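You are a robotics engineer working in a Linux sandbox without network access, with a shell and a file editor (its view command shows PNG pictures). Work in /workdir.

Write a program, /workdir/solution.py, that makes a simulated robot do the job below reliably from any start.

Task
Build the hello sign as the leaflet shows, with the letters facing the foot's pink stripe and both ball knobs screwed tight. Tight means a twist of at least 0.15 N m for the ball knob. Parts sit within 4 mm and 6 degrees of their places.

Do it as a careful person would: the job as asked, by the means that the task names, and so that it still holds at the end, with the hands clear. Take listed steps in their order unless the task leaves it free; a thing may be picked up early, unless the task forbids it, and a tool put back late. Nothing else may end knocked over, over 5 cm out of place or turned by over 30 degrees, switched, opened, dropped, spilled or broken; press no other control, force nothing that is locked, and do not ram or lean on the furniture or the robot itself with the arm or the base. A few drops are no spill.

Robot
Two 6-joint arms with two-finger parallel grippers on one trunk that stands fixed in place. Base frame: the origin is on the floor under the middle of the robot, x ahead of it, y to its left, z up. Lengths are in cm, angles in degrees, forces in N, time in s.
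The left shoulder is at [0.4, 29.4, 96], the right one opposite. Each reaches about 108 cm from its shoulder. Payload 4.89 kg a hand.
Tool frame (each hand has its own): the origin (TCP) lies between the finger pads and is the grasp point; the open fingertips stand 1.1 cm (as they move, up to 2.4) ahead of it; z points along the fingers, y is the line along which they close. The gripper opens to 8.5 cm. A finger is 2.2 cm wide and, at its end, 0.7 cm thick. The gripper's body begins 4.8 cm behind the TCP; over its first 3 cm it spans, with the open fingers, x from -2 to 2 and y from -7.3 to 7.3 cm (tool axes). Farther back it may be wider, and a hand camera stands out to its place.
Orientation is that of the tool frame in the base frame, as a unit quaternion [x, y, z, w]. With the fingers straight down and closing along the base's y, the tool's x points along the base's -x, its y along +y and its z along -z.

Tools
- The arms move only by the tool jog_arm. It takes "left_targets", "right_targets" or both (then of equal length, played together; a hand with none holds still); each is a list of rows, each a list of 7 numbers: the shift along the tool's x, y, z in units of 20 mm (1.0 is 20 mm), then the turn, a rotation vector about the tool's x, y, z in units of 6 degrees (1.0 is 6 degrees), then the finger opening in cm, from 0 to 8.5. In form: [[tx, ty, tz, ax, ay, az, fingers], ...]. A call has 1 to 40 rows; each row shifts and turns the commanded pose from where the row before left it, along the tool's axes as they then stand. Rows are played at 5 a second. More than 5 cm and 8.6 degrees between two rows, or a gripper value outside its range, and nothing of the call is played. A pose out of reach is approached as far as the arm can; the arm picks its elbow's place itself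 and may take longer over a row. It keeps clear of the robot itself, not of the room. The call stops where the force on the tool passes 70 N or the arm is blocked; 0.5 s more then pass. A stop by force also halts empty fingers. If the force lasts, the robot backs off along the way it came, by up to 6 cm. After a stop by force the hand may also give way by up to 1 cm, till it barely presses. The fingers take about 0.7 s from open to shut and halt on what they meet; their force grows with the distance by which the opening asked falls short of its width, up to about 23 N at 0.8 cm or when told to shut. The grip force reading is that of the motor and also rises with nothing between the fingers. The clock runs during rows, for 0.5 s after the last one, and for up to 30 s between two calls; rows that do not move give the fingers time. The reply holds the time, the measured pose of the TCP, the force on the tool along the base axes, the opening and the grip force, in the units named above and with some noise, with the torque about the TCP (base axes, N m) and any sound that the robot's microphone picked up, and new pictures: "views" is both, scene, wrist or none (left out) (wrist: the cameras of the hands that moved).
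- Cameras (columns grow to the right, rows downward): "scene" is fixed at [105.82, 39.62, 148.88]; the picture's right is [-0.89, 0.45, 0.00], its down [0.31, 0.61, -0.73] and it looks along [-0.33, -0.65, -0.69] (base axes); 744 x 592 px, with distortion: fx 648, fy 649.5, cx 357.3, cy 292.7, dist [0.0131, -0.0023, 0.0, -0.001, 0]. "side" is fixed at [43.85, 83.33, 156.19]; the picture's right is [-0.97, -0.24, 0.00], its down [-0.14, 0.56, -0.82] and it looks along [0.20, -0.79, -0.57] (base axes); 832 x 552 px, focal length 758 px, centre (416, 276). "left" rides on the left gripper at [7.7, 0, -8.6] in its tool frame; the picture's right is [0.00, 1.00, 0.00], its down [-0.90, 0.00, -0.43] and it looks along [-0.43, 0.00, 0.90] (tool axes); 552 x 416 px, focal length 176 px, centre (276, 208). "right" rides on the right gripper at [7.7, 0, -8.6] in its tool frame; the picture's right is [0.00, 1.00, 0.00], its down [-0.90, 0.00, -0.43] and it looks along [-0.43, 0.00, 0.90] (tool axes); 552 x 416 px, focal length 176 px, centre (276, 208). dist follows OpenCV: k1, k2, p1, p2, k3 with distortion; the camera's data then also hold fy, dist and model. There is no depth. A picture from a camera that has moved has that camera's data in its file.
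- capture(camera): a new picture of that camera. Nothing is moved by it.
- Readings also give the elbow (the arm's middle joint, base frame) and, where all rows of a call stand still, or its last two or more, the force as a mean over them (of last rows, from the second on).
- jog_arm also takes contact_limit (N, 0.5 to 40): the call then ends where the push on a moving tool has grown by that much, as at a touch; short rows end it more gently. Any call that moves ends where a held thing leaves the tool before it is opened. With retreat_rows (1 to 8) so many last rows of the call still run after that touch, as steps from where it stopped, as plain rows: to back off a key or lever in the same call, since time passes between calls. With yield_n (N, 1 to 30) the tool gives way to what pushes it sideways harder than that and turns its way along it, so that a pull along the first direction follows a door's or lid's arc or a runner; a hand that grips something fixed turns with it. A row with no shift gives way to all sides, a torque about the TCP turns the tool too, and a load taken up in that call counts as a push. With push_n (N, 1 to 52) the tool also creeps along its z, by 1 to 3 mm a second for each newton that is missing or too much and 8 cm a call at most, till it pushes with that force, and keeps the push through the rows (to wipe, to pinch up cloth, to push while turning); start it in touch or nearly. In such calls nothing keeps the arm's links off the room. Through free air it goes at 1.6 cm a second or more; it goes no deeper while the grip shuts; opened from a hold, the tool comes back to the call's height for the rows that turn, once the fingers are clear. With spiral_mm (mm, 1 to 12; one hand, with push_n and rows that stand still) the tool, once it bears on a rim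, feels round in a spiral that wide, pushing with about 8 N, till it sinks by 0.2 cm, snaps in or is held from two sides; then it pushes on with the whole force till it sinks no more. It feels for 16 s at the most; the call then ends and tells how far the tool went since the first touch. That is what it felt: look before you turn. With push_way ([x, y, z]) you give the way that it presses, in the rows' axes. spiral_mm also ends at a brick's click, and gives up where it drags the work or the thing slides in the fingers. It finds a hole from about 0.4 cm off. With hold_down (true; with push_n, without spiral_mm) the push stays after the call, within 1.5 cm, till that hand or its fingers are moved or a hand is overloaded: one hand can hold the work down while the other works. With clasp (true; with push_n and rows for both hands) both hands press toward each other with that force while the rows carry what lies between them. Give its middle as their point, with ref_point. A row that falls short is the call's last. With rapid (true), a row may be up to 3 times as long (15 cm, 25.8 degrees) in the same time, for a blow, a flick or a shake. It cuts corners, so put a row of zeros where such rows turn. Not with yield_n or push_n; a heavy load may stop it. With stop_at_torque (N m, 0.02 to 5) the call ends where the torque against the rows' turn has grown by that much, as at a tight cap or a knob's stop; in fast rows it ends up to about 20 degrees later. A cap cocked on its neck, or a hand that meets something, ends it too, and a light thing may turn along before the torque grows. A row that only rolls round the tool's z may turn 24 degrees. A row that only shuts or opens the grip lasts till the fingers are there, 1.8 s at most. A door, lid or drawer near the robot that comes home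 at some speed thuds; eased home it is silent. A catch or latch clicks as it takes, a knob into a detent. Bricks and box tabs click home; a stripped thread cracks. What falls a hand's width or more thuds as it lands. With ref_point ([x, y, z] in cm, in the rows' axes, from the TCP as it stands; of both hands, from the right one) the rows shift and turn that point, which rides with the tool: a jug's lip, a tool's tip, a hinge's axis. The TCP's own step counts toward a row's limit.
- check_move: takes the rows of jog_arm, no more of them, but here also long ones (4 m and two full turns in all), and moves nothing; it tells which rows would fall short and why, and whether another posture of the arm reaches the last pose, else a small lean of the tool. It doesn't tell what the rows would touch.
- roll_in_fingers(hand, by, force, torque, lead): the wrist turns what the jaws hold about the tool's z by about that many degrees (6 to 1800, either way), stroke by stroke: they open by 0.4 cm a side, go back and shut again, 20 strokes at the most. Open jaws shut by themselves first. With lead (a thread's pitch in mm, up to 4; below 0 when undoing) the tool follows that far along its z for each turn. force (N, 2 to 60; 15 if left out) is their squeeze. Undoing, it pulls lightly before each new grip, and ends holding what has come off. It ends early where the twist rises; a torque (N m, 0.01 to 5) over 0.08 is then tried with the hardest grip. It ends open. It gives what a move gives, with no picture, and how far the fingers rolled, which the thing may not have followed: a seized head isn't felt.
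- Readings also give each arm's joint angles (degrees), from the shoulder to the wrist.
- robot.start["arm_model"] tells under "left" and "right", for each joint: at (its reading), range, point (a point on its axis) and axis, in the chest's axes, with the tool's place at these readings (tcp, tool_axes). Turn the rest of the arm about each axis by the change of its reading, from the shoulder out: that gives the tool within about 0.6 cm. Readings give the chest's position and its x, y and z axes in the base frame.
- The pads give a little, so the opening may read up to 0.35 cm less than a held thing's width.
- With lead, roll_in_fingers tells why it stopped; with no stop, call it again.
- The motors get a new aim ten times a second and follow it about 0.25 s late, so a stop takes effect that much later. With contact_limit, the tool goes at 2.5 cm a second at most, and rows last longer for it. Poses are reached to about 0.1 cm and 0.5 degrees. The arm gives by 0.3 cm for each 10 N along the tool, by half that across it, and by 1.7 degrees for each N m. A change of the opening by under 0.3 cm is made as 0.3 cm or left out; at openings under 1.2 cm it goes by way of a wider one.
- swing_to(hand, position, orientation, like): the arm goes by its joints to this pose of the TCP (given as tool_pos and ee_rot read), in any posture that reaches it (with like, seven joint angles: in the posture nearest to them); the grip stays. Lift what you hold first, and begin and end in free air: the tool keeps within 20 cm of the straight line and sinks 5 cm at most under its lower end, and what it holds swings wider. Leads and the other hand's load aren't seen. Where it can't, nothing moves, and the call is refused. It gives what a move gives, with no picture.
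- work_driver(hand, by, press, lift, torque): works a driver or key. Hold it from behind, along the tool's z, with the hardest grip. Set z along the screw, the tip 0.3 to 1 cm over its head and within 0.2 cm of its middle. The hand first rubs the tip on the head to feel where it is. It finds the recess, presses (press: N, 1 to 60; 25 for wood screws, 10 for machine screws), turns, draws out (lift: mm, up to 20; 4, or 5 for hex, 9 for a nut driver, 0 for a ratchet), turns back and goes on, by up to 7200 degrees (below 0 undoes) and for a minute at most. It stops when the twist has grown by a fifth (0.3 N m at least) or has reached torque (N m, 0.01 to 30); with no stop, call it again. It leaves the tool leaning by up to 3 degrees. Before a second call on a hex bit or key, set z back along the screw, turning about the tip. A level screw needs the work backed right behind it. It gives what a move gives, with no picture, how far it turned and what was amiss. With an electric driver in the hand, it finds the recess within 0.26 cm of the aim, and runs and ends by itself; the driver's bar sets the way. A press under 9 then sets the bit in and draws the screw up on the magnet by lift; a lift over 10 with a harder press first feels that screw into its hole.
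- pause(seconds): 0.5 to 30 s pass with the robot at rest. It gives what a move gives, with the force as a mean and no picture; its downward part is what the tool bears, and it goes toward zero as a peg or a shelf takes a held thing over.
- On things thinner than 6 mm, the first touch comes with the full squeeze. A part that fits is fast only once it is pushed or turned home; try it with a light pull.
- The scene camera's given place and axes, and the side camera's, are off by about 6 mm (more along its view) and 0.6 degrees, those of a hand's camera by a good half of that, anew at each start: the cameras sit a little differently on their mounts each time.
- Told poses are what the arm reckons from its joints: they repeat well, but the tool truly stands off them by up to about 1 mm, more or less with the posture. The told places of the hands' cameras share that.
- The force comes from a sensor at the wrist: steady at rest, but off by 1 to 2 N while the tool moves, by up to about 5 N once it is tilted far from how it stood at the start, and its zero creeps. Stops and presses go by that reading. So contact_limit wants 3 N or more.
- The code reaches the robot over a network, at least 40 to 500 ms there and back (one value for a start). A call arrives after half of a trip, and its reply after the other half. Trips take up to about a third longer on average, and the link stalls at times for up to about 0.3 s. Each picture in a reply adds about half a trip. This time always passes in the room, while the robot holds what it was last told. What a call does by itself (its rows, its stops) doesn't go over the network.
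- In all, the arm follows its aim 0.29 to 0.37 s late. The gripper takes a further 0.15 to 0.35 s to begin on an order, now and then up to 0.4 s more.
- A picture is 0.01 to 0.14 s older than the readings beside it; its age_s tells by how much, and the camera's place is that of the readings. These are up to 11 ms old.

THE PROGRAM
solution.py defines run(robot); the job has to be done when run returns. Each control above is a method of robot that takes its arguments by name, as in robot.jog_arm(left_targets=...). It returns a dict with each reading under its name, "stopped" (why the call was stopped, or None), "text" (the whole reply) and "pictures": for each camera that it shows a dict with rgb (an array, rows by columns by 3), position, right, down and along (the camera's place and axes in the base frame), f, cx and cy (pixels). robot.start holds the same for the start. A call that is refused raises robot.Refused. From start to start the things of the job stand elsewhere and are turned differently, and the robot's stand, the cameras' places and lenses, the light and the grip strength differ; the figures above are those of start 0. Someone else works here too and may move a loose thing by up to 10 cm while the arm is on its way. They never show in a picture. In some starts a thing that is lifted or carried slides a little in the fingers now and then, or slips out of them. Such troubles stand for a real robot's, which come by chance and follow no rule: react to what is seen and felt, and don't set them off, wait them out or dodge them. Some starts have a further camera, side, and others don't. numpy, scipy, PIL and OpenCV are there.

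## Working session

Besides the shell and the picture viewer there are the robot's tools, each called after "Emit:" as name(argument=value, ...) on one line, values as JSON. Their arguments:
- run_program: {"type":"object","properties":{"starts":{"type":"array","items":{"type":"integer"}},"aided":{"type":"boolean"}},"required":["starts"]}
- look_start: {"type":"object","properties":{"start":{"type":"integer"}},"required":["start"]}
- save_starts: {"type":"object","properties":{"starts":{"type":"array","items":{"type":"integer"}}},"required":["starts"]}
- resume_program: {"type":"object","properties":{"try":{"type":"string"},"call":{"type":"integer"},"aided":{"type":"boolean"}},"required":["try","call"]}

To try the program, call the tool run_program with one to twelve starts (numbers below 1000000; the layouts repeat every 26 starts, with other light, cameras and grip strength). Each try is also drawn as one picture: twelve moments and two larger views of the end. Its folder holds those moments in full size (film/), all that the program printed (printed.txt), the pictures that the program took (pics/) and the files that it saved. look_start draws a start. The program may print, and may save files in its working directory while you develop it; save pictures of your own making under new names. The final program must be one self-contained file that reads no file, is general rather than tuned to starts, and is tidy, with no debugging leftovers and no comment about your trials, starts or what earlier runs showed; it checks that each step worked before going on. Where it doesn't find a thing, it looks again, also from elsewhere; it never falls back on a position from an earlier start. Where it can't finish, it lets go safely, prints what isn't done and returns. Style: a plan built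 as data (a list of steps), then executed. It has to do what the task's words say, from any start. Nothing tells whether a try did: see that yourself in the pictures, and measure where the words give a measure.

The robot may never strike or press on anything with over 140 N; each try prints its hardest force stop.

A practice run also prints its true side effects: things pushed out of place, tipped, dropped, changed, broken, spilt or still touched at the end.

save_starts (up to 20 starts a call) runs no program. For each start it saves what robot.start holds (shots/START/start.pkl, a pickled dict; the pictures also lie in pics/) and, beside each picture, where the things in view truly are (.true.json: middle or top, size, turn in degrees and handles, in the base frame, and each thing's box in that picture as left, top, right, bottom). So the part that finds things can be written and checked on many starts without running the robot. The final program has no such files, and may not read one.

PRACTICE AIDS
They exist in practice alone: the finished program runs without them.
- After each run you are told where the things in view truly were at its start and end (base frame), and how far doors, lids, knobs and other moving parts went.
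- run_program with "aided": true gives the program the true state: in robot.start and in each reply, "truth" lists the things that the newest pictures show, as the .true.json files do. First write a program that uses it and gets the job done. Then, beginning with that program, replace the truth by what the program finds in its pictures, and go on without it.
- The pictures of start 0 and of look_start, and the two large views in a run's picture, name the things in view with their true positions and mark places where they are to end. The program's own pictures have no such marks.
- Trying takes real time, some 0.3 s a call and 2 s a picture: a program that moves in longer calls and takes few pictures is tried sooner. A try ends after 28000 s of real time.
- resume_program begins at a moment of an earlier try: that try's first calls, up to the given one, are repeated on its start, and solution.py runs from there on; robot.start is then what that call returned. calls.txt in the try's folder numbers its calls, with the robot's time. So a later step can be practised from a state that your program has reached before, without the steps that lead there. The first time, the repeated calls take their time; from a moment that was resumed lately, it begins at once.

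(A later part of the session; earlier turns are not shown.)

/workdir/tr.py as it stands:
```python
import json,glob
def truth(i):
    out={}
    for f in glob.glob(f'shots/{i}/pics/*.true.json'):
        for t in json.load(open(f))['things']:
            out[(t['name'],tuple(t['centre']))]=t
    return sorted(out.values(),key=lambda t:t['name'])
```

View /workdir/runs/003_start14/pics/000_side.png

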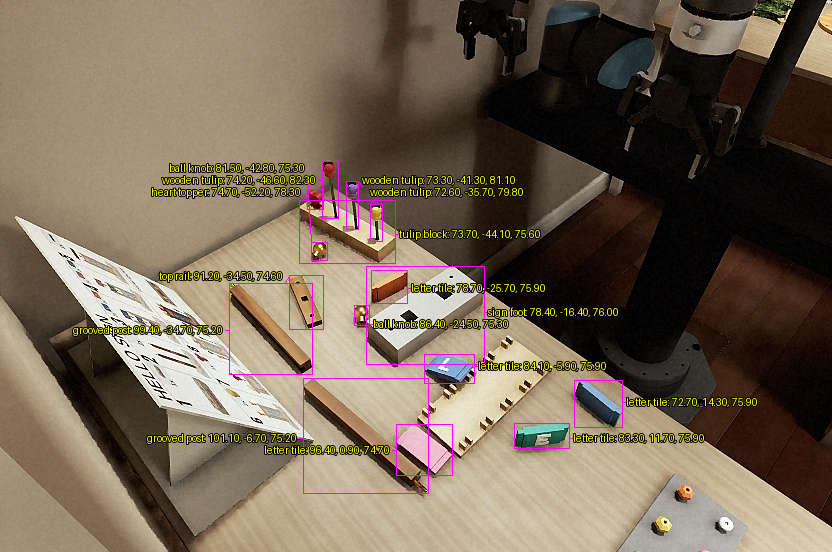

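```bash
mkdir -p /workdir/dev && cd /workdir && cat > dev/x_base.py <<'E'
import numpy as np, cv2, pickle, time, os
from scipy.spatial.transform import Rotation as Ro
np.set_printoptions(precision=2,suppress=True,linewidth=170)
def pose(p=(0,0,0),R=None):
    T=np.eye(4);T[:3,3]=p
    if R is not None:T[:3,:3]=R
    return T
def rot(a,deg): 
    a=np.array(a,float);return Ro.from_rotvec(a/np.linalg.norm(a)*np.radians(deg)).as_matrix()
def inv(T): return np.linalg.inv(T)
def unit(v): v=np.array(v,float);return v/np.linalg.norm(v)
def frame(z,y):
    z=unit(z);y=np.array(y,float);y=unit(y-z*(y@z));return np.column_stack([np.cross(y,z),y,z])
CAM=pose([7.7,0,-8.6],np.array([[0,1,0],[-.9028,0,-.43],[-.43,0,.9028]]).T)
class Bot:
    def __init__(s,robot):
        s.r=robot;s.last=robot.start;s.gap={'left':8.5,'right':8.5};s.shots=[]
    def T(s,h):
        return pose(s.last[h+'_tool_pos'],Ro.from_quat(s.last[h+'_ee_rot']).as_matrix())
    def rows(s,h,goal,gap=None,step=4.,turn=8.):
        T=s.T(h);d=goal[:3,3]-T[:3,3];rv=Ro.from_matrix(T[:3,:3].T@goal[:3,:3]).as_rotvec()
        n=int(max(1,np.ceil(np.linalg.norm(d)/step),np.ceil(np.degrees(np.linalg.norm(rv))/turn)))
        if gap is not None:s.gap[h]=gap
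        out=[];R=T[:3,:3]
        for i in range(n):
            out.append([*map(float,R.T@d/n/2),*map(float,np.degrees(rv)/n/6),float(s.gap[h])]);R=R@Ro.from_rotvec(rv/n).as_matrix()
        return out
    def go(s,h,goal,gap=None,step=4.,turn=8.,**kw):
        rows=s.rows(h,goal,gap,step,turn)
        for i in range(0,len(rows),40):
            s.last=s.r.jog_arm(**{h+'_targets':rows[i:i+40]},views='none',**kw)
            if s.last['stopped']:break
        e=inv(goal)@s.T(h)
        print(h,'go',goal[:3,3],'err',e[:3,3],np.degrees(Ro.from_matrix(e[:3,:3]).as_rotvec()),'F',s.last[h+'_contact_force'],'gap',s.last[h+'_finger_gap'],'t',s.last['t'],s.last['stopped'],s.last[h+'_joint angles'])
    def grip(s,h,gap):
        s.gap[h]=gap
        s.last=s.r.jog_arm(**{h+'_targets':[[0,0,0,0,0,0,gap]]*3},views='none')
        print('grip',s.last[h+'_finger_gap'],s.last[h+'_grasp_force'],s.last['stopped'])
    def cap(s,cam,name):
        r=s.r.capture(camera=cam);p=r['pictures'][cam]
        s.shots.append(dict(name=name,cam=cam,pic=p,r={k:v for k,v in r.items() if k!='pictures'}))
        pickle.dump(s.shots,open('shots.pkl','wb'))
        return r
    def look(s,h,eye,at,y,name):
        C=pose(eye,frame(np.array(at,float)-eye,[0,0,1]))
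        z=unit(np.array(at,float)-eye);x=unit(np.array(y,float)-z*(np.array(y)@z));C[:3,:3]=np.column_stack([x,np.cross(z,x),z])
        T=C@inv(CAM);T[:3,:3]=Ro.from_matrix(T[:3,:3]).as_matrix()
        s.go(h,T);return s.cap(h,name)
E
cat > dev/x1.py <<'E'
def run(robot):
    b=Bot(robot)
    print(os.getcwd())
    print(robot.start.get('truth'))
    D=lambda yaw=0,tilt=0:rot([0,0,1],yaw)@rot([0,1,0],-tilt)@np.diag([-1.,1,-1])
    b.go('left',pose([55,25,105],D()))
    print(b.last['text'])
    t=time.time()
    b.go('right',pose([60,-35,105],D()))
    print(time.time()-t);t=time.time()
    r=b.cap('right','a');print(time.time()-t,list(r),r['text'])
    b.go('right',pose([75,-35,100],D()));b.cap('right','b')
    b.go('right',pose([81,-17,88],D()));b.cap('right','foot')
    b.go('right',pose([81,-17,88],D()),gap=0);b.grip('right',0);b.cap('right','foot_closed');b.cap('scene','s1');b.cap('side','s1')
    b.go('right',pose([81,-17,88],D()),gap=8.5)
    b.go('right',pose([82,-44,84],D()));b.cap('right','knobs')
    b.go('right',pose([88,-31,84],D()));b.cap('right','rail')
    b.go('right',pose([85,-36,100],D(0,30)))
    b.go('right',pose([97,-36,97],D(0,80)));b.cap('right','leaf1');b.cap('scene','s2');b.cap('side','s2')
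    b.go('right',pose([103,-43,90],D(0,80)));b.cap('right','leaf2')
    b.go('right',pose([103,-30,90],D(0,80)));b.cap('right','leaf3')
    b.go('right',pose([80,-30,100],D(0,30)))
    b.go('right',pose([78,-22,100],D(90,0)))
    b.go('right',pose([80,-22,84],D(90,0)));b.cap('right','foot2');b.cap('scene','s3');b.cap('side','s3')
E
cat dev/x_base.py dev/x1.py > solution.py
```

```text
(no output)
```

Emit:
run_program(starts=[0], aided=true)

```text
start 0: the program ran to its end; ended at 38 s after 32 calls; force stops 0; side effects: none; picture: runs/004_start0/film.png
truly, at the start (base frame, cm): sign foot middle [81.0, -16.6, 76.0], turned 12.0 degrees; grooved post middle [94.7, -9.1, 75.2], turned 179.0 degrees; grooved post middle [95.5, -41.9, 75.2], turned 0.0 degrees; letter tile middle [64.5, -18.0, 75.9], turned 99.0 degrees; letter tile middle [67.3, -27.7, 75.9], turned 105.0 degrees; letter tile middle [91.1, -3.5, 75.9], turned 89.0 degrees; letter tile middle [80.2, -28.1, 75.9], turned -84.0 degrees; letter tile middle [74.1, 12.6, 75.9], turned 170.0 degrees; top rail middle [86.7, -31.2, 74.6], turned 79.0 degrees; heart topper middle [68.5, -52.1, 78.3], turned -82.0 degrees; wooden tulip middle [67.9, -46.5, 82.3], turned -82.0 degrees; wooden tulip middle [66.3, -35.6, 79.8], turned -82.0 degrees; wooden tulip middle [67.0, -41.1, 81.1], turned -82.0 degrees; ball knob middle [78.0, -48.2, 75.3], turned 141.0 degrees; ball knob middle [76.3, -39.8, 75.3], turned -51.0 degrees; tile holder middle [77.5, -4.0, 75.1], turned -90.0 degrees
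truly, at the end (base frame, cm): sign foot middle [81.0, -16.6, 76.0], turned 12.0 degrees; grooved post middle [94.7, -9.1, 75.2], turned 179.0 degrees; grooved post middle [95.5, -41.9, 75.2], turned 0.0 degrees; letter tile middle [64.5, -18.0, 75.9], turned 99.0 degrees; letter tile middle [67.3, -27.7, 75.9], turned 105.0 degrees; letter tile middle [91.1, -3.5, 75.9], turned 89.0 degrees; letter tile middle [80.2, -28.1, 75.9], turned -84.0 degrees; letter tile middle [74.1, 12.6, 75.9], turned 170.0 degrees; top rail middle [86.7, -31.2, 74.6], turned 79.0 degrees; heart topper middle [68.4, -52.2, 78.3], turned -83.0 degrees; wooden tulip middle [67.5, -46.3, 82.3], turned -84.0 degrees; wooden tulip middle [66.3, -35.6, 79.8], turned -83.0 degrees; wooden tulip middle [66.9, -41.3, 81.1], turned -83.0 degrees; ball knob middle [78.0, -48.2, 75.3], turned 141.0 degrees; ball knob middle [76.3, -39.8, 75.3], turned -51.0 degrees; tile holder middle [77.5, -4.0, 75.1], turned -90.0 degrees
.3, 0.0, 96.9, 103.0, 90.2, -6.6]
1.1142950057983398
0.6051881313323975 ['stopped', 'text', 'taken', 'truth', 'pictures'] taken
right go [ 75. -35. 100.] err [-0.13 -0.01  0.01] [-0.11 -0.11  0.11] F [-0.5, -0.2, 0.4] gap 8.53 t 5.7 None [-5.4, 28.1, 0.0, 75.6, 103.8, 89.8, -5.3]
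right go [ 81. -17.  88.] err [ 0.09 -0.15 -0.05] [ 0.   -0.11 -0.34] F [-0.6, -0.2, 0.5] gap 8.53 t 8.9 None [8.6, 46.4, 0.0, 63.1, 109.6, 90.0, 8.3]
right go [ 81. -17.  88.] err [-0.02  0.13 -0.04] [ 0.   -0.11  0.11] F [-0.2, -0.7, 0.4] gap 0.0 t 11.7 None [8.8, 46.7, 0.0, 62.6, 109.3, 90.1, 8.9]
grip 0.0 18.0 None
right go [ 81. -17.  88.] err [ 0.11  0.02 -0.01] [ 0.   -0.11  0.11] F [-0.2, 0.0, 0.7] gap 8.53 t 15.6 None [8.7, 46.5, 0.0, 62.9, 109.6, 90.0, 8.8]
right go [ 82. -44.  84.] err [-0.11  0.06 -0.05] [ 0.   -0.11  0.11] F [-0.1, -0.8, 0.5] gap 8.53 t 18.6 None [-11.6, 44.9, 0.0, 72.2, 117.2, 90.0, -11.5]
right go [ 88. -31.  84.] err [ 0.04 -0.05  0.07] [-0.23  0.34 -0.46] F [-0.5, 0.1, 0.4] gap 8.53 t 21.4 None [-1.8, 54.4, 0.0, 54.2, 108.3, 89.8, -2.2]
right go [ 85. -36. 100.] err [ 0.04  0.06 -0.05] [ 0.3  -0.13 -0.2 ] F [0.0, -0.4, 1.1] gap 8.53 t 23.4 None [-6.2, 30.5, 0.0, 84.7, 145.2, 87.2, -5.5]
right go [ 97. -36.  97.] err [-3.2  -0.04 -1.69] [ 0.18  3.9  -0.15] F [-0.7, 2.2, -0.9] gap 8.53 t 25.7 stopped in row 7 (right hand): the arm was blocked (forearm on something outside); the commanded pose is now the measured one [-6.4, 51.9, 0.0, 79.2, 207.0, 84.0, -1.7]
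right go [103. -43.  90.] err [-11.08   6.46  -8.17] [ 0.04  2.34 -0.48] F [-0.1, 1.3, 1.3] gap 8.53 t 28.4 stopped in row 3 (right hand): the arm was blocked (forearm on something outside); the commanded pose is now the measured one [-6.8, 51.8, 0.0, 77.0, 206.3, 83.4, -1.9]
right go [103. -30.  90.] err [-8.55 -4.48 -5.72] [-0.22  0.87 -0.26] F [-0.5, 1.7, 1.3] gap 8.53 t 30.0 stopped in row 3 (right hand): the arm was blocked (forearm on something outside); the commanded pose is now the measured one [-4.9, 57.5, 0.0, 71.5, 208.1, 85.0, -1.2]
right go [ 80. -30. 100.] err [ 0.05  0.03 -0.06] [-0.03 -0.13 -0.11] F [0.7, 0.4, 1.2] gap 8.53 t 32.4 None [-1.3, 25.4, 0.0, 92.6, 148.2, 89.4, -1.2]
right go [ 78. -22. 100.] err [ 0.03 -0.07  0.  ] [-0.49 -0.16 -0.16] F [0.0, -0.6, -0.1] gap 8.53 t 35.6 None [5.1, 36.1, 0.0, 62.8, 98.4, 89.9, -84.9]
right go [ 80. -22.  84.] err [ 0.13 -0.08 -0.03] [-0.08  0.08  0.49] F [-0.5, -0.4, 0.3] gap 8.53 t 37.4 None [5.0, 45.8, 0.0, 70.6, 116.3, 90.1, -84.5]
```

```bash
cd /workdir; ls -R runs/004_start0 | head -60; head -c 1200 runs/004_start0/printed.txt; cat runs/004_start0/calls.txt | head -8; cat > sh.py <<'E'
import pickle,cv2,numpy as np,sys
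def load(run): return pickle.load(open(f'/workdir/runs/{run}/shots.pkl','rb'))
def grid(ims,n):
    h=max(i.shape[0] for i in ims);w=max(i.shape[1] for i in ims)
    ims=[cv2.copyMakeBorder(i,0,h-i.shape[0],0,w-i.shape[1],0) for i in ims]
    while len(ims)%n: ims.append(ims[0]*0)
    return np.vstack([np.hstack(ims[i:i+n]) for i in range(0,len(ims),n)])
def up(im,f): return cv2.resize(im,None,fx=f,fy=f,interpolation=cv2.INTER_CUBIC)
def save(name,im): cv2.imwrite('/workdir/v/'+name+'.png',im[:,:,::-1])
E
python3 -c "
from sh import *
S=load('004_start0')
save('a',grid([s['pic']['rgb'] for s in S if s['cam']=='right'][1:],3))
"
```

```text
runs/004_start0:
calls.txt
film
film.png
pics
printed.txt
shots.pkl
solution.py

runs/004_start0/film:
00_0s.png
01_6s.png
02_12s.png
03_14s.png
04_19s.png
05_26s.png
06_26s.png
07_26s.png
08_32s.png
09_38s.png
10_38s.png
11_38s.png

runs/004_start0/pics:
000_left.json
000_left.png
000_right.json
000_right.png
000_scene.json
000_scene.png
000_side.json
000_side.png
003_right.json
003_right.png
006_right.json
006_right.png
008_right.json
008_right.png
012_right.json
012_right.png
013_scene.json
013_scene.png
014_side.json
014_side.png
018_right.json
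018_right.png
020_right.json
020_right.png
024_right.json
024_right.png
025_scene.json
025_scene.png
026_side.json
026_side.png
028_right.json
028_right.png
030_right.json
030_right.png
035_right.json
035_right.png
/workdir/runs/004_start0
[{'name': 'sign foot', 'centre': [81.0, -16.6, 76.0], 'size': [20.0, 8.0, 4.0], 'yaw': 12.0, 'tilt': 0, 'foot_top_z': [74.0, 78.0]}, {'name': 'grooved post', 'centre': [94.7, -9.1, 75.2], 'size': [2.0, 2.4, 24.7], 'yaw': 179.0, 'tilt': 90, 'foot_top_z': [74.0, 76.4]}, {'name': 'grooved post', 'centre': [95.5, -41.9, 75.2], 'size': [2.0, 2.4, 24.7], 'yaw': 0.0, 'tilt': 90, 'foot_top_z': [74.0, 76.4]}, {'name': 'letter tile', 'centre': [64.5, -18.0, 75.9], 'size': [7.4, 1.4, 3.8], 'yaw': 99.0, 'tilt': 0, 'foot_top_z': [74.0, 77.8]}, {'name': 'letter tile', 'centre': [67.3, -27.7, 75.9], 'size': [7.4, 1.4, 3.8], 'yaw': 105.0, 'tilt': 0, 'foot_top_z': [74.0, 77.8]}, {'name': 'letter tile', 'centre': [91.1, -3.5, 75.9], 'size': [7.4, 1.4, 3.8], 'yaw': 89.0, 'tilt': 0, 'foot_top_z': [74.0, 77.8]}, {'name': 'letter tile', 'centre': [80.2, -28.1, 75.9], 'size': [7.4, 1.4, 3.8], 'yaw': -84.0, 'tilt': 0, 'foot_top_z': [74.0, 77.8]}, {'name': 'letter tile', 'centre': [74.1, 12.6, 75.9], 'size': [7.4, 1.4, 3.8], 'yaw': 170.0, 'tilt': 0, 'foot_top_z': [74.0, 77.8]}, {'name': 'top rail', 'centre': [86.7, -31.2, 74.6], 'size': [12.0, 2.6, 1.2], 'yaw': 79.0, 'tilt': 0, 'fo1 2.0 s jog_arm
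2 3.8 s jog_arm
3 4.0 s capture
4 5.7 s jog_arm
5 5.9 s capture
6 8.9 s jog_arm
7 9.1 s capture
8 11.7 s jog_arm
```

View /workdir/v/a.png

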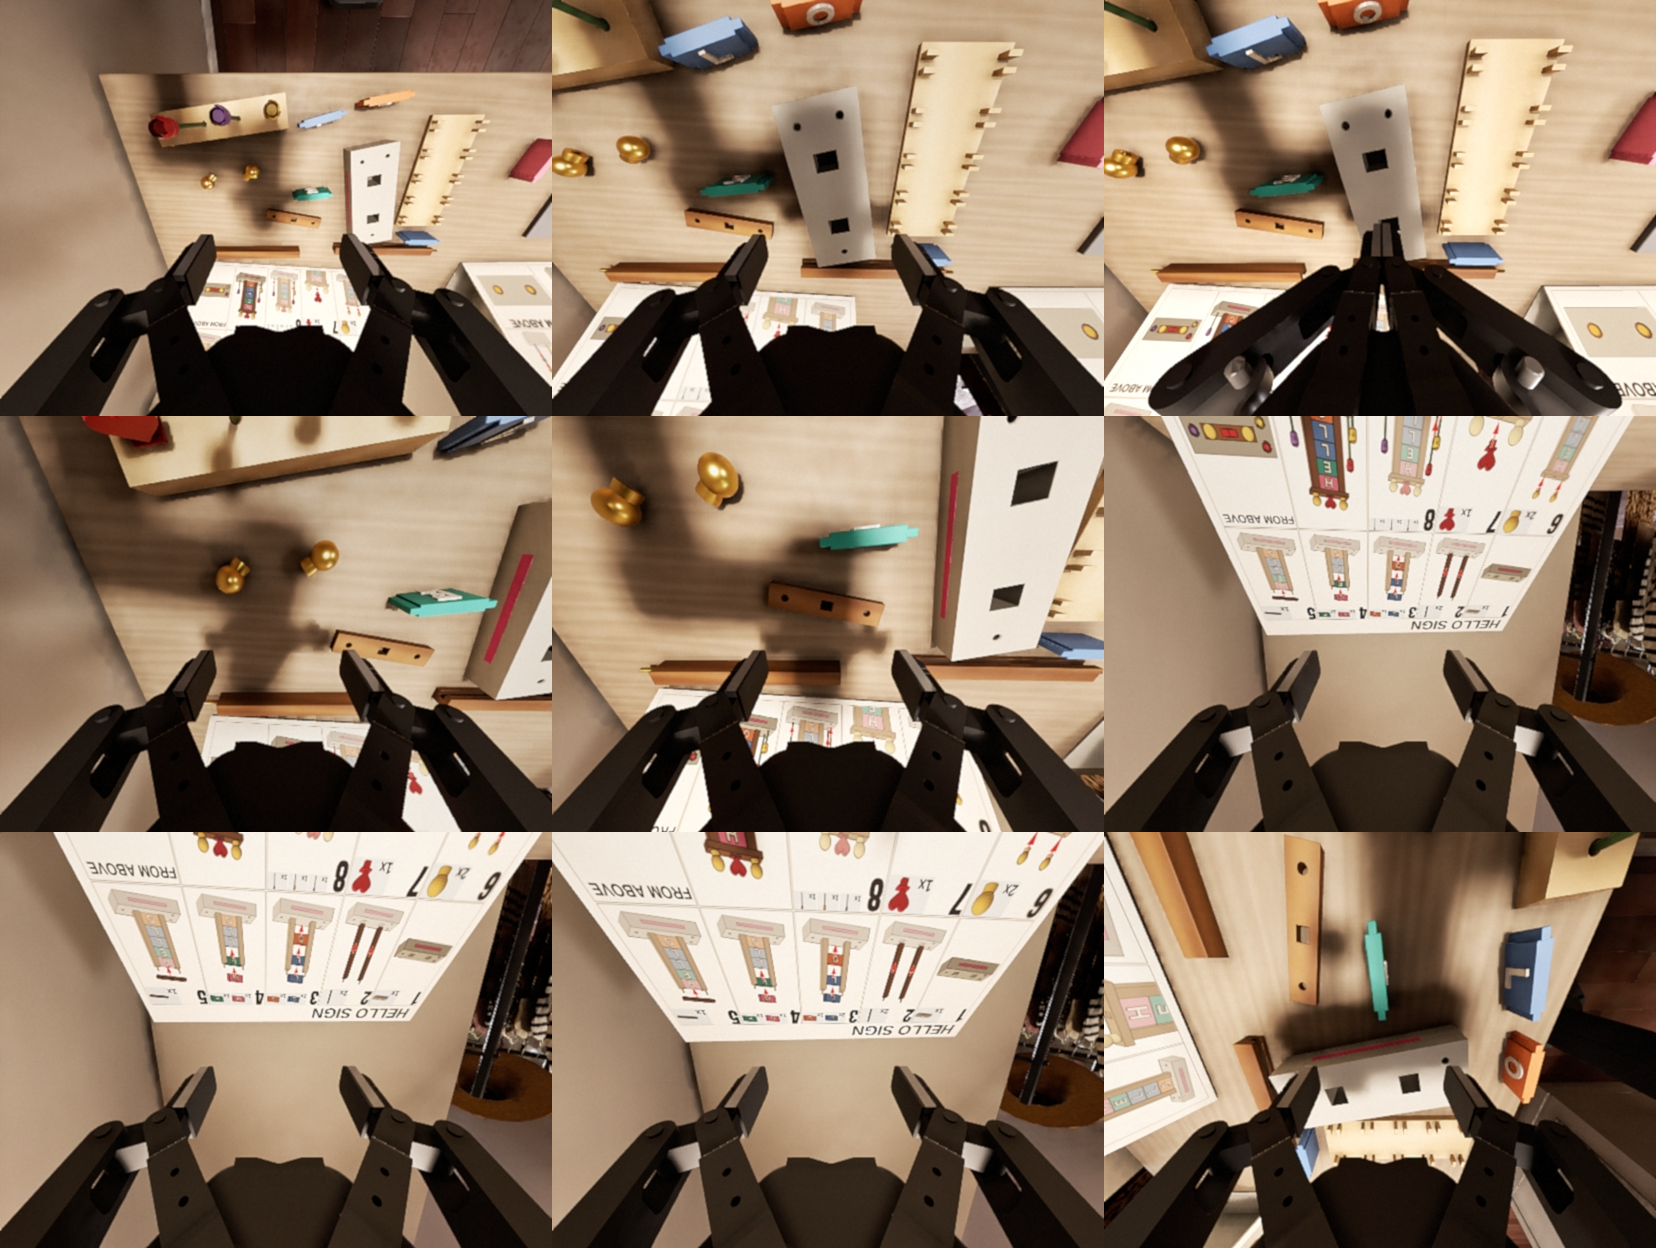

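```bash
cd /workdir; python3 -c "
from sh import *
S=load('004_start0')
D={(s['name'],s['cam']):s['pic']['rgb'] for s in S}
a=up(D['leaf1','right'][0:130,60:420][::-1,::-1],4)
b=up(D['foot_closed','right'][280:380,0:160][::-1,::-1],5)
c=up(D['b','right'][255:345,170:400][::-1,::-1],4)
save('a',grid([a,np.hstack([b,up(D['leaf1','right'][0:100,60:188][::-1,::-1],5)]),c],1))
save('b',grid([D['s1','scene'],D['s1','side'],D['s2','scene'],D['s2','side'],D['s3','scene'],D['s3','side']],2))
"
```

```text
(no output)
```

View /workdir/v/a.png

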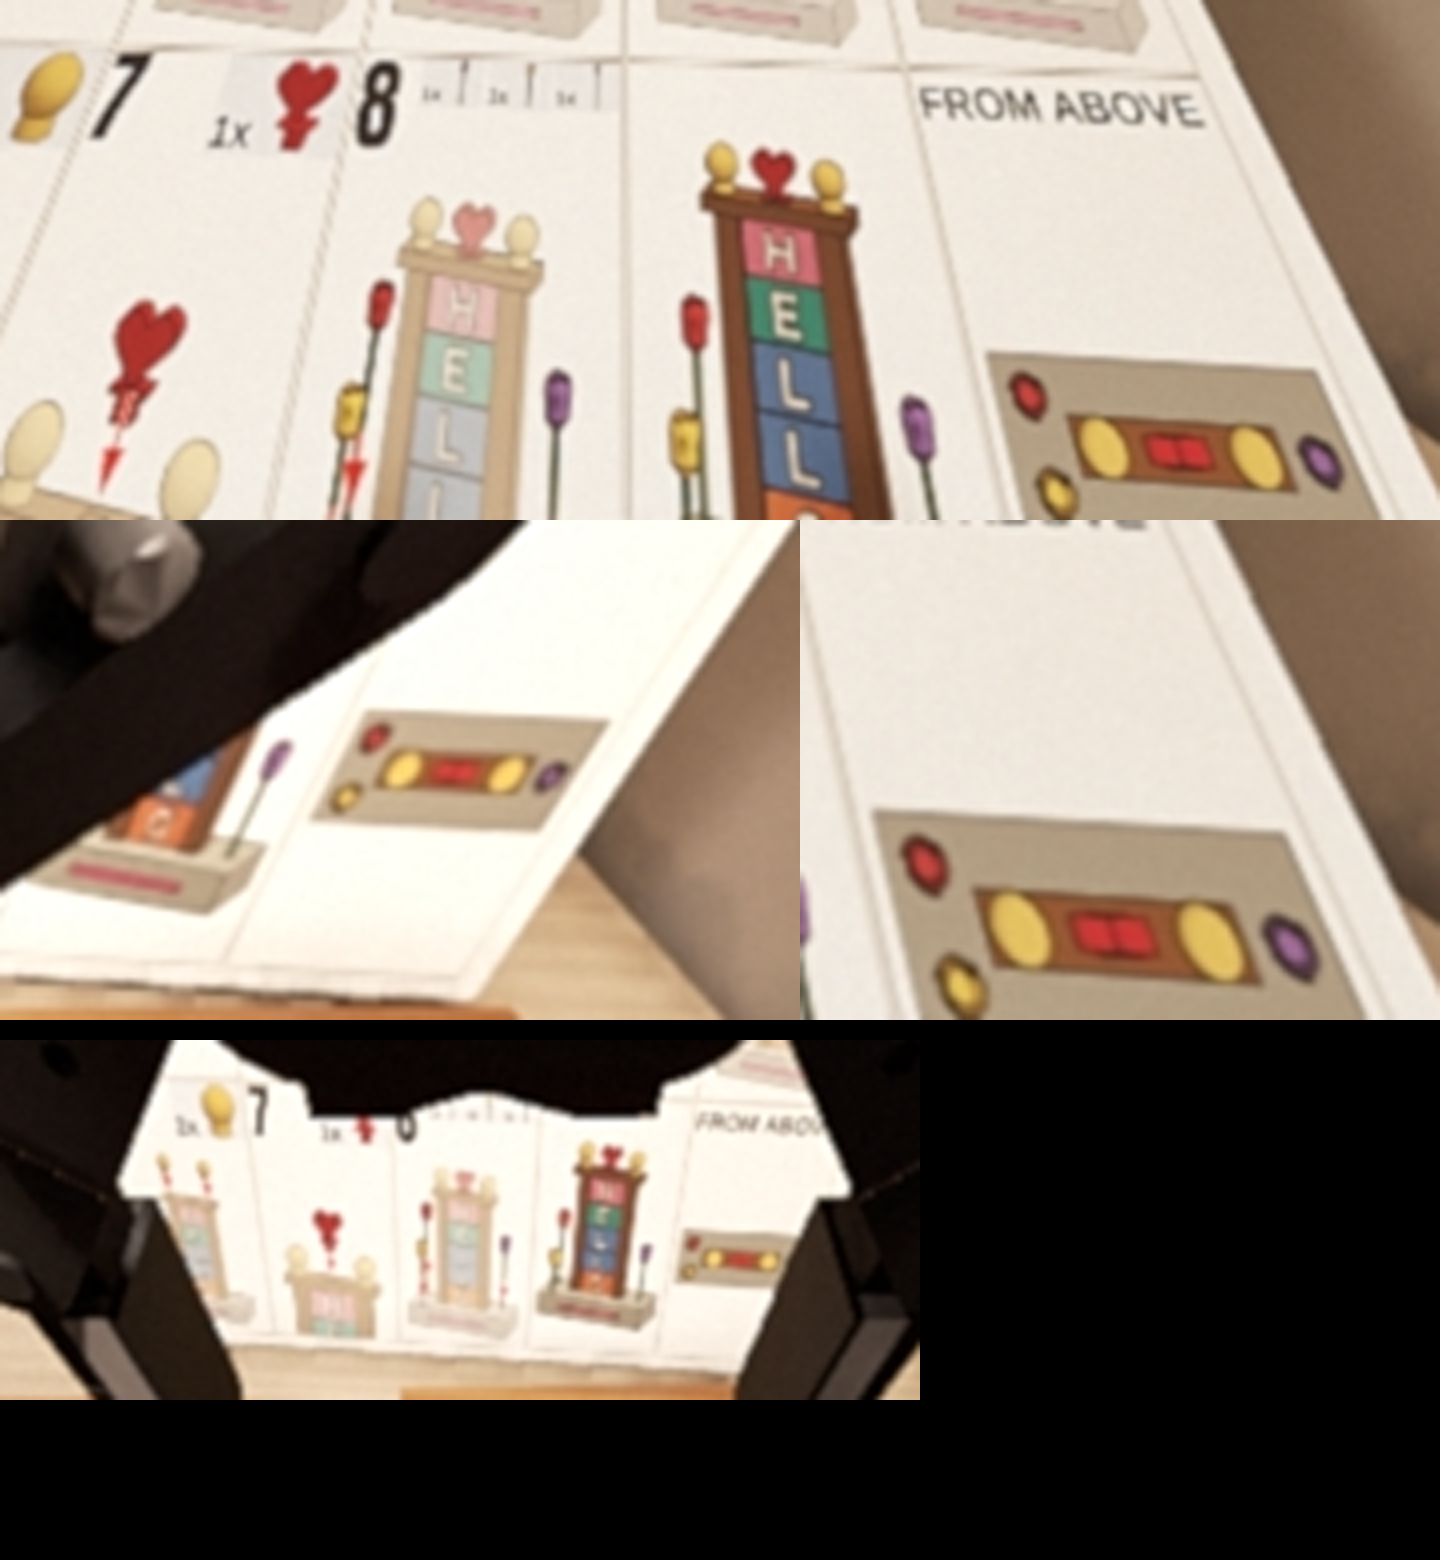

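View /workdir/v/b.png

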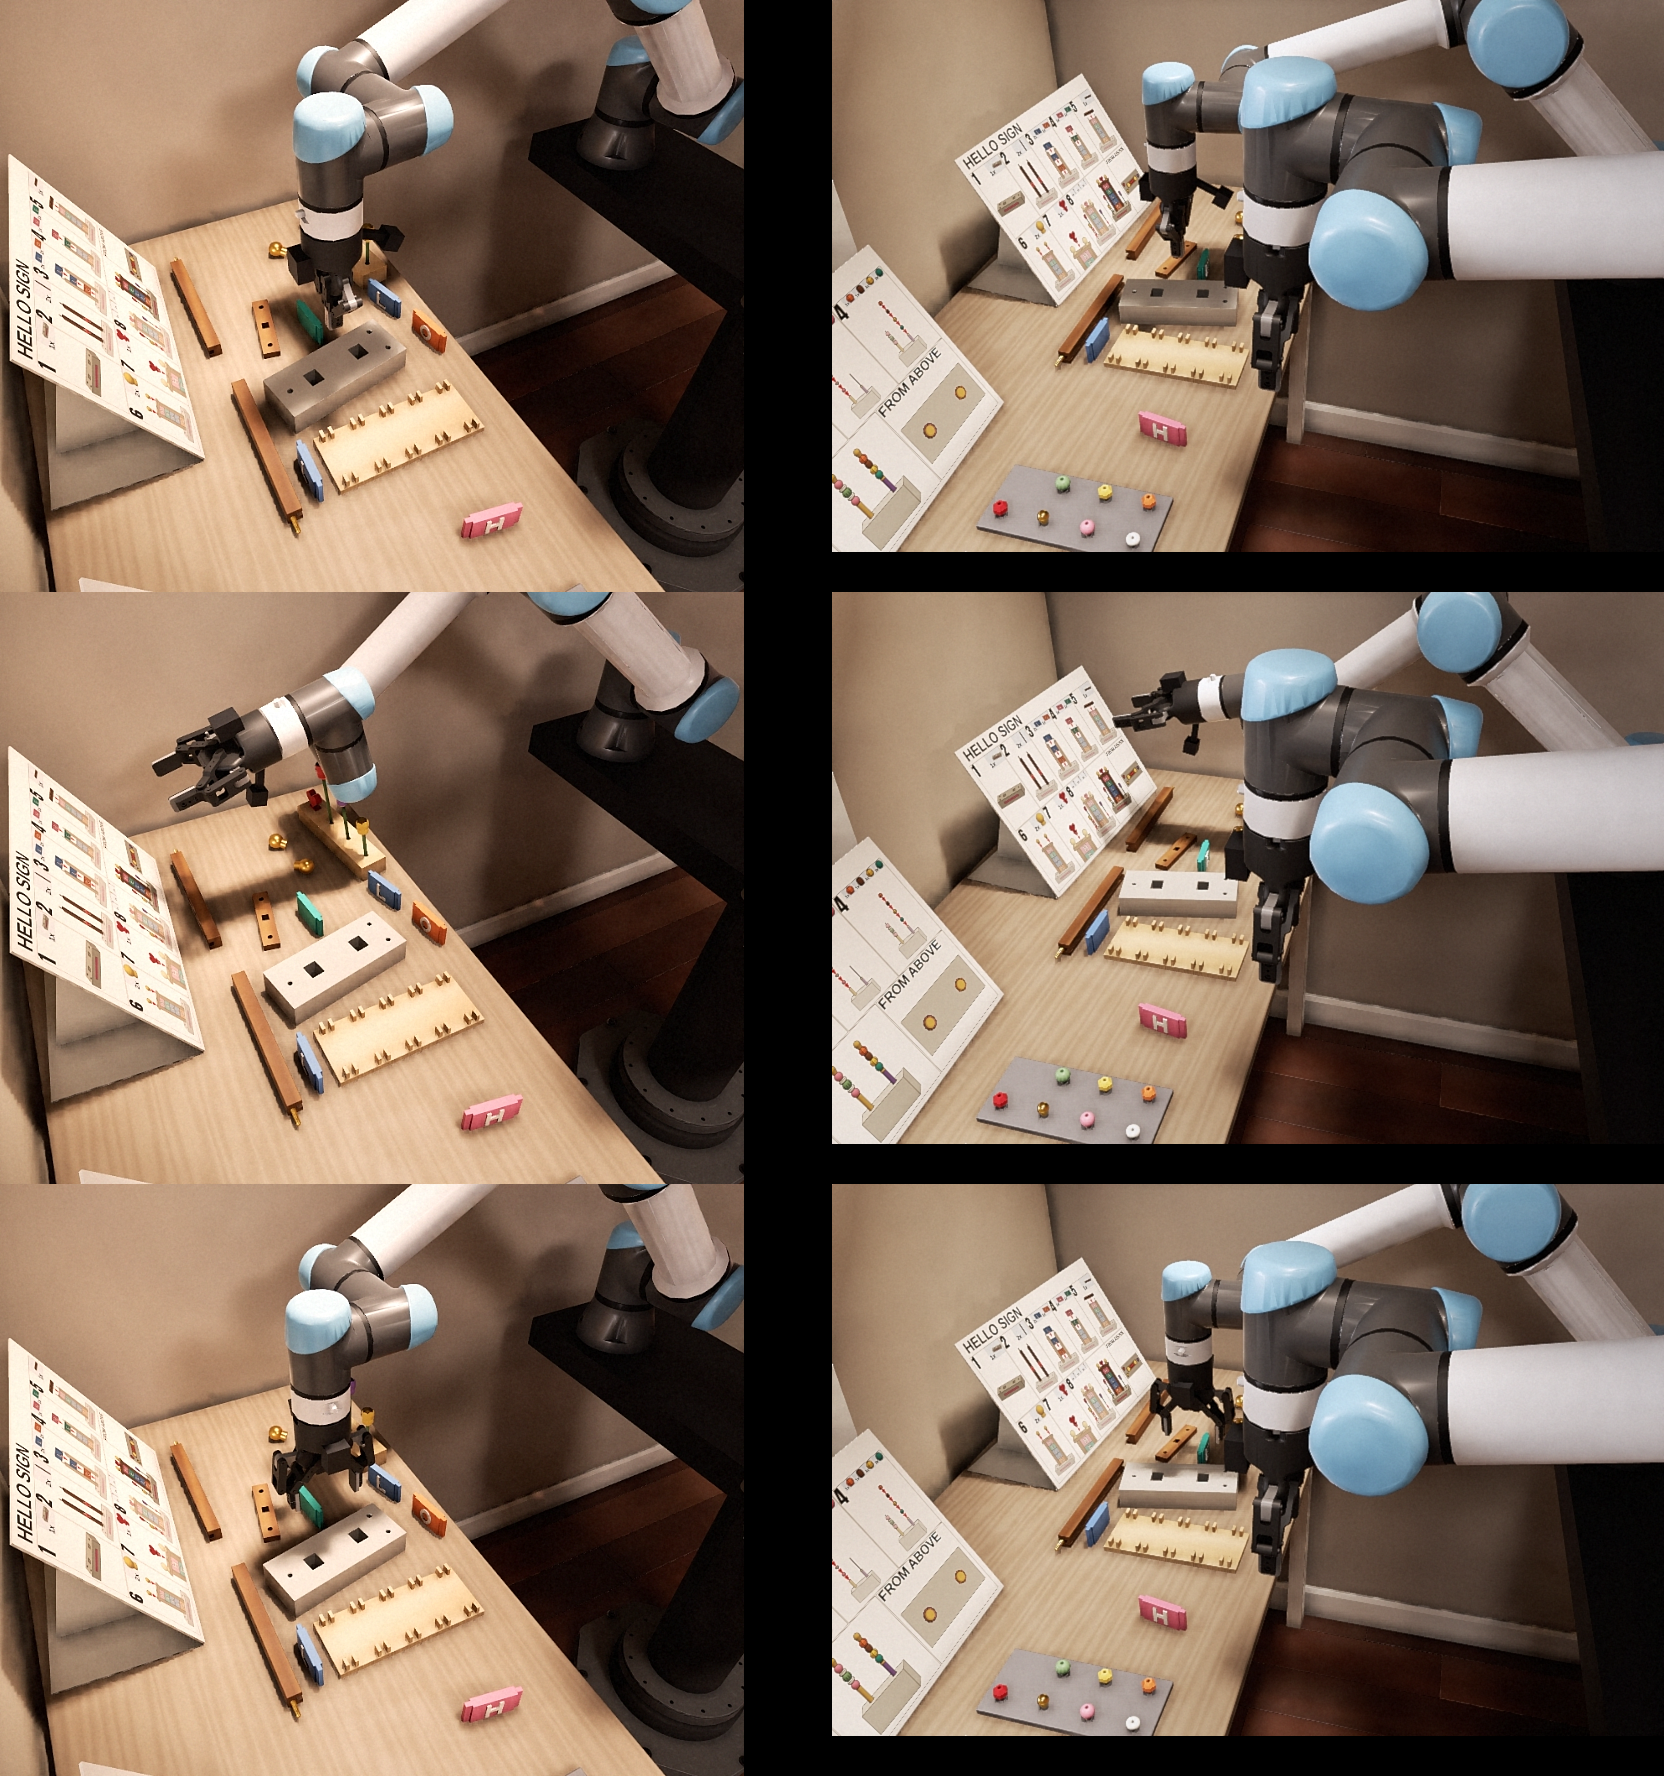

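```bash
cd /workdir
python3 - <<'E'
import re
s=open('/workdir/dev/x_base.py').read()
s=s.replace("s.shots=[]\n","s.shots=[];s.cmd={h:s.T(h) for h in ('left','right')}\n",1)
s=s.replace("T=s.T(h);d=goal","T=s.cmd[h];d=goal")
s=s.replace("        e=inv(goal)@s.T(h)\n","        s.cmd[h]=s.T(h) if s.last['stopped'] else goal.copy()\n        e=inv(goal)@s.T(h)\n")
s+='''
D=lambda yaw=0,tilt=0:rot([0,0,1],yaw)@rot([0,1,0],-tilt)@np.diag([-1.,1,-1])
'''
open('/workdir/dev/x_base.py','w').write(s)
E
cat > dev/x2.py <<'E'
def run(robot):
    b=Bot(robot)
    b.go('left',pose([50,35,105],D()))
    b.go('right',pose([50,-15,104],D()))
    R=frame([0,-1,-.3],[1,0,0])
    b.go('left',pose([50,25,103],D(-90,45)))
    b.look('left',np.array([50,10,109.]),[50,-15,110],[1,0,0],'h_side85')
    for g in (4,0):
        b.grip('right',g);b.cap('left',f'h_side{g}');b.cap('right',f'own{g}')
    b.go('right',pose([50,-15,104],D(90)))
    for g in (0,2,4,6,8.5):
        b.grip('right',g);b.cap('left',f'h_front{g}')
    b.go('left',pose([50,25,108],D(-90,45)))
    b.go('left',pose([45,40,108],D()))
    # heart
    b.go('right',pose([68.45,-52.1,100],D(98)),gap=4)
    b.go('right',pose([68.45,-52.1,100],D(98)),gap=4)
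    b.go('right',pose([76.3,-39.8,100],D(0)),gap=8.5)
    b.go('right',pose([78.3,-43,80],D(0)),gap=8.5);b.cap('right','knobs')
    b.go('right',pose([86.7,-31.2,81],D(0)));b.cap('right','rail')
    b.go('right',pose([86.7,-31.2,86],D(0)))
    b.go('right',pose([83,-16.6,86],D(12)));b.cap('right','foot')
    b.go('right',pose([83,-16.6,82],D(12)));b.cap('right','foot2')
    b.go('right',pose([81,-16.6,82],D(102)));b.cap('right','foot3')
    b.go('right',pose([81,-16.6,90],D(102)));b.cap('right','foot4')
    b.go('right',pose([81,-16.6,90],D(-78)));b.cap('right','foot5')
    b.go('right',pose([81,-16.6,84],D(-78)));b.cap('right','foot6')
    b.go('right',pose([81,-16.6,95],D(0)))
    # tile O
    b.go('right',pose([64.5,-18,85],D(99)),gap=4);b.cap('right','O1')
    b.go('right',pose([64.5,-18,78.3],D(99)),gap=4);b.cap('right','O2')
    b.grip('right',0);b.cap('right','O3')
    b.go('right',pose([64.5,-18,100],D(99)));b.cap('right','O4')
    b.go('right',pose([50,-15,110],D(0)))
    b.go('left',pose([50,25,106],D(-90,45)))
    b.look('left',np.array([50,-1,104.]),[50,-15,107],[1,0,0],'O_side')
    b.go('right',pose([50,-15,110],D(90)));b.cap('left','O_end')
    b.go('right',pose([50,-15,110],D(170)));b.cap('left','O_back')
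E
cat dev/x_base.py dev/x2.py > solution.py
```

```text
(no output)
```

Emit:
run_program(starts=[0], aided=true)

```text
start 0: the program ran to its end; ended at 95 s after 61 calls; force stops 0; side effects: sg tile0 is still touched; picture: runs/005_start0/film.png
truly, at the start (base frame, cm): sign foot middle [81.0, -16.6, 76.0], turned 12.0 degrees; grooved post middle [94.7, -9.1, 75.2], turned 179.0 degrees; grooved post middle [95.5, -41.9, 75.2], turned 0.0 degrees; letter tile middle [64.5, -18.0, 75.9], turned 99.0 degrees; letter tile middle [67.3, -27.7, 75.9], turned 105.0 degrees; letter tile middle [91.1, -3.5, 75.9], turned 89.0 degrees; letter tile middle [80.2, -28.1, 75.9], turned -84.0 degrees; letter tile middle [74.1, 12.6, 75.9], turned 170.0 degrees; top rail middle [86.7, -31.2, 74.6], turned 79.0 degrees; heart topper middle [68.5, -52.1, 78.3], turned -82.0 degrees; wooden tulip middle [67.9, -46.5, 82.3], turned -82.0 degrees; wooden tulip middle [66.3, -35.6, 79.8], turned -82.0 degrees; wooden tulip middle [67.0, -41.1, 81.1], turned -82.0 degrees; ball knob middle [78.0, -48.2, 75.3], turned 141.0 degrees; ball knob middle [76.3, -39.8, 75.3], turned -51.0 degrees; tile holder middle [77.5, -4.0, 75.1], turned -90.0 degrees
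truly, at the end (base frame, cm): sign foot middle [81.0, -16.6, 76.0], turned 12.0 degrees; grooved post middle [94.7, -9.1, 75.2], turned 179.0 degrees; grooved post middle [95.5, -41.9, 75.2], turned 0.0 degrees; letter tile middle [50.1, -14.9, 107.6], turned 170.0 degrees; letter tile middle [67.3, -27.7, 75.9], turned 105.0 degrees; letter tile middle [91.1, -3.5, 75.9], turned 89.0 degrees; letter tile middle [80.2, -28.1, 75.9], turned -84.0 degrees; letter tile middle [74.1, 12.6, 75.9], turned 170.0 degrees; top rail middle [86.7, -31.2, 74.6], turned 79.0 degrees; heart topper middle [68.5, -52.1, 78.3], turned -82.0 degrees; wooden tulip middle [67.9, -46.5, 82.3], turned -82.0 degrees; wooden tulip middle [66.3, -35.6, 79.8], turned -82.0 degrees; wooden tulip middle [67.0, -41.1, 81.1], turned -82.0 degrees; ball knob middle [78.0, -48.2, 75.3], turned 141.0 degrees; ball knob middle [76.3, -39.8, 75.3], turned -51.0 degrees
 0.0, 60.2, 114.1, 90.1, -1.7]
right go [ 86.7 -31.2  86. ] err [ 0.06 -0.12  0.22] [0.11 0.   0.23] F [0.2, -0.8, 0.7] gap 8.53 t 50.6 None [-1.9, 51.2, 0.0, 57.6, 108.8, 90.1, -1.6]
right go [ 83.  -16.6  86. ] err [ 0.06 -0.07  0.22] [0.34 0.04 0.07] F [0.3, -0.4, 0.4] gap 8.53 t 52.2 None [8.8, 50.7, 0.0, 58.5, 109.2, 90.4, -3.1]
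right go [ 83.  -16.6  82. ] err [ 0.07 -0.11  0.19] [0.22 0.14 0.07] F [0.4, -0.3, 0.8] gap 8.53 t 53.5 None [8.7, 53.0, 0.0, 60.4, 113.4, 90.2, -3.1]
right go [ 81.  -16.6  82. ] err [0.09 0.11 0.2 ] [-0.09  0.07 -0.02] F [0.7, -0.3, 0.5] gap 8.53 t 57.0 None [8.9, 50.3, 0.0, 65.6, 115.8, 90.1, -93.1]
right go [ 81.  -16.6  90. ] err [0.13 0.07 0.17] [-0.02  0.16  0.07] F [-0.7, -0.3, 0.1] gap 8.53 t 58.5 None [8.9, 45.9, 0.0, 61.3, 107.1, 90.1, -93.0]
right go [ 81.  -16.6  90. ] err [-0.11 -0.06  0.17] [ 0.18 -0.14  0.23] F [0.1, -0.1, 0.3] gap 8.53 t 64.1 None [8.9, 46.0, 0.0, 61.0, 106.8, 90.1, 87.2]
right go [ 81.  -16.6  84. ] err [-0.11 -0.07  0.13] [ 0.18 -0.14  0.14] F [0.3, 0.1, 0.8] gap 8.53 t 65.6 None [8.9, 49.1, 0.0, 64.5, 113.4, 90.1, 87.0]
right go [ 81.  -16.6  95. ] err [ 0.06 -0.09  0.2 ] [0.23 0.23 0.11] F [0.1, -0.8, -0.4] gap 8.53 t 68.7 None [9.0, 44.1, 0.0, 56.9, 100.8, 90.2, 9.1]
right go [ 64.5 -18.   85. ] err [0.06 0.06 0.18] [0.16 0.01 0.08] F [0.5, 0.0, 0.4] gap 4.05 t 72.1 None [10.0, 29.2, 0.0, 98.6, 127.9, 90.0, -88.8]
right go [ 64.5 -18.   78.3] err [0.05 0.05 0.18] [0.   0.   0.24] F [0.1, -0.3, 0.5] gap 4.05 t 73.5 None [10.0, 35.4, 0.0, 100.8, 136.2, 90.0, -88.7]
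grip 1.39 22.6 None
right go [ 64.5 -18.  100. ] err [0.03 0.06 0.16] [0.   0.   0.24] F [0.3, -0.7, -0.5] gap 1.39 t 78.1 None [10.0, 19.8, 0.0, 87.9, 107.6, 90.0, -88.7]
right go [ 50. -15. 110.] err [0.   0.01 0.08] [-0.11  0.11  0.23] F [0.1, -0.4, 0.0] gap 1.39 t 81.9 None [16.5, 1.3, 0.0, 95.1, 96.3, 89.9, 16.6]
left go [ 50.  25. 106.] err [-0.06 -0.05  0.04] [ 0.11 -0.33  0.04] F [-1.5, 1.2, -0.3] gap 8.53 t 85.3 None [-17.9, -6.6, 0.0, 114.7, 90.8, 47.5, -114.8]
left go [ 50.   -11.15 109.5 ] err [-0.12 -0.21 -0.02] [0.28 0.12 0.09] F [-2.8, 0.7, -0.7] gap 8.53 t 88.1 None [19.3, 24.1, 0.0, 110.5, 188.2, 23.2, -34.2]
right go [ 50. -15. 110.] err [-0.08 -0.02  0.16] [-0.24  0.08  0.32] F [-0.3, -0.6, -0.1] gap 1.39 t 91.5 None [16.6, 1.5, 0.0, 95.0, 96.2, 90.0, -73.2]
right go [ 50. -15. 110.] err [ 0.02 -0.08  0.14] [-0.34  0.03  0.55] F [0.2, -0.5, -0.2] gap 1.39 t 94.8 None [16.7, 1.5, 0.0, 95.0, 96.3, 90.3, -152.8]
```

```bash
cd /workdir; head -c 2300 runs/005_start0/printed.txt | cut -c1-170; python3 -c "
from sh import *
S=load('005_start0')
D={s['name']:s['pic']['rgb'] for s in S}
save('a',grid([up(D[k][90:330,156:396],2.3) for k in ['h_side85','h_side0','h_front0','h_front4','h_front8.5','O_side','O_end','O_back']]+[up(D['O4'][120:360,156:396],2.3)],3))
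save('b',grid([D[k] for k in ['knobs','rail','foot2','foot3','foot6','O2']],3))
"
```

```text
left go [ 50.  35. 105.] err [ 0.03 -0.1   0.02] [ 0.23 -0.11  0.  ] F [0.1, -0.1, 0.2] gap 8.53 t 2.6 None [-8.5, -7.8, 0.0, 110.9, 103.2, 89.8, -8.5]
right go [ 50. -15. 104.] err [ 0.06  0.12 -0.01] [0.23 0.11 0.11] F [0.3, -0.3, -0.1] gap 8.53 t 5.0 None [16.7, 2.8, 0.0, 102.2, 104.9, 90.2, 16.8]
left go [ 50.  25. 103.] err [-0.02 -0.02 -0.02] [-0.06 -0.23 -0.15] F [-1.5, 1.1, -0.3] gap 8.53 t 8.4 None [-18.0, -5.1, 0.0, 118.0, 95.7, 47.5, -114.6]
left go [ 50.    -0.94 112.69] err [-0.09 -0.11 -0.  ] [ 0.18  0.07 -0.02] F [-2.2, 0.3, -0.8] gap 8.53 t 10.7 None [9.2, 4.4, 0.0, 115.3, 139.9, 24.9, -67.9]
grip 3.94 0.0 None
grip 0.0 18.9 None
right go [ 50. -15. 104.] err [-0.05  0.04 -0.05] [-0.16  0.   -0.  ] F [-0.1, -0.3, -0.1] gap 0.0 t 19.2 None [16.5, 2.8, 0.0, 102.3, 104.9, 89.9, -73.5]
grip 0.0 18.4 None
grip 2.01 0.1 None
grip 4.01 0.2 None
grip 5.98 0.0 None
grip 8.53 0.0 None
left go [ 50.  25. 108.] err [-0.05 -0.08 -0.04] [ 0.03 -0.26  0.07] F [-1.4, 0.2, -0.3] gap 8.53 t 31.6 None [-18.0, -7.5, 0.0, 112.3, 87.4, 47.5, -115.0]
left go [ 45.  40. 108.] err [-0.02 -0.04  0.  ] [-0.11 -0.11  0.23] F [0.8, -0.2, 0.0] gap 8.53 t 35.0 None [-17.1, -16.8, 0.0, 113.4, 96.7, 90.0, -17.3]
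right go [ 68.45 -52.1  100.  ] err [-2.97  0.43 -0.24] [-0.06 -0.25  0.46] F [-0.8, -0.8, 0.1] gap 4.01 t 38.9 stopped in row 11 (right hand): the arm was blocked (forea
right go [ 68.45 -52.1  100.  ] err [-1.83  0.2  -0.28] [ 0.02 -0.32  0.13] F [-0.6, -0.3, 0.6] gap 4.01 t 40.0 stopped in row 1 (right hand): the arm was blocked (forear
right go [ 76.3 -39.8 100. ] err [ 0.06 -0.01  0.11] [0.11 0.34 0.34] F [-0.6, 0.1, 0.7] gap 8.53 t 43.4 None [-9.2, 29.5, 0.0, 73.5, 102.6, 90.2, -8.9]
right go [ 78.3 -43.   80. ] err [ 0.07 -0.08  0.1 ] [0.11 0.34 0.34] F [0.3, -0.1, 0.5] gap 8.53 t 45.4 None [-11.5, 43.4, 0.0, 82.0, 125.0, 90.2, -11.2]
right go [ 86.7 -31.2  81. ] err [ 0.13 -0.2   0.13] [0.11 0.   0.23] F [-0.2, 0.1, 0.3] gap 8.53 t 48.2 None [-2.0, 53.9, 0.0, 60.2, 114.1, 90.1, -1.7]
right go [ 86.7 -31.2  86. ] err [ 0.06 -0.12  0.22] [0
```

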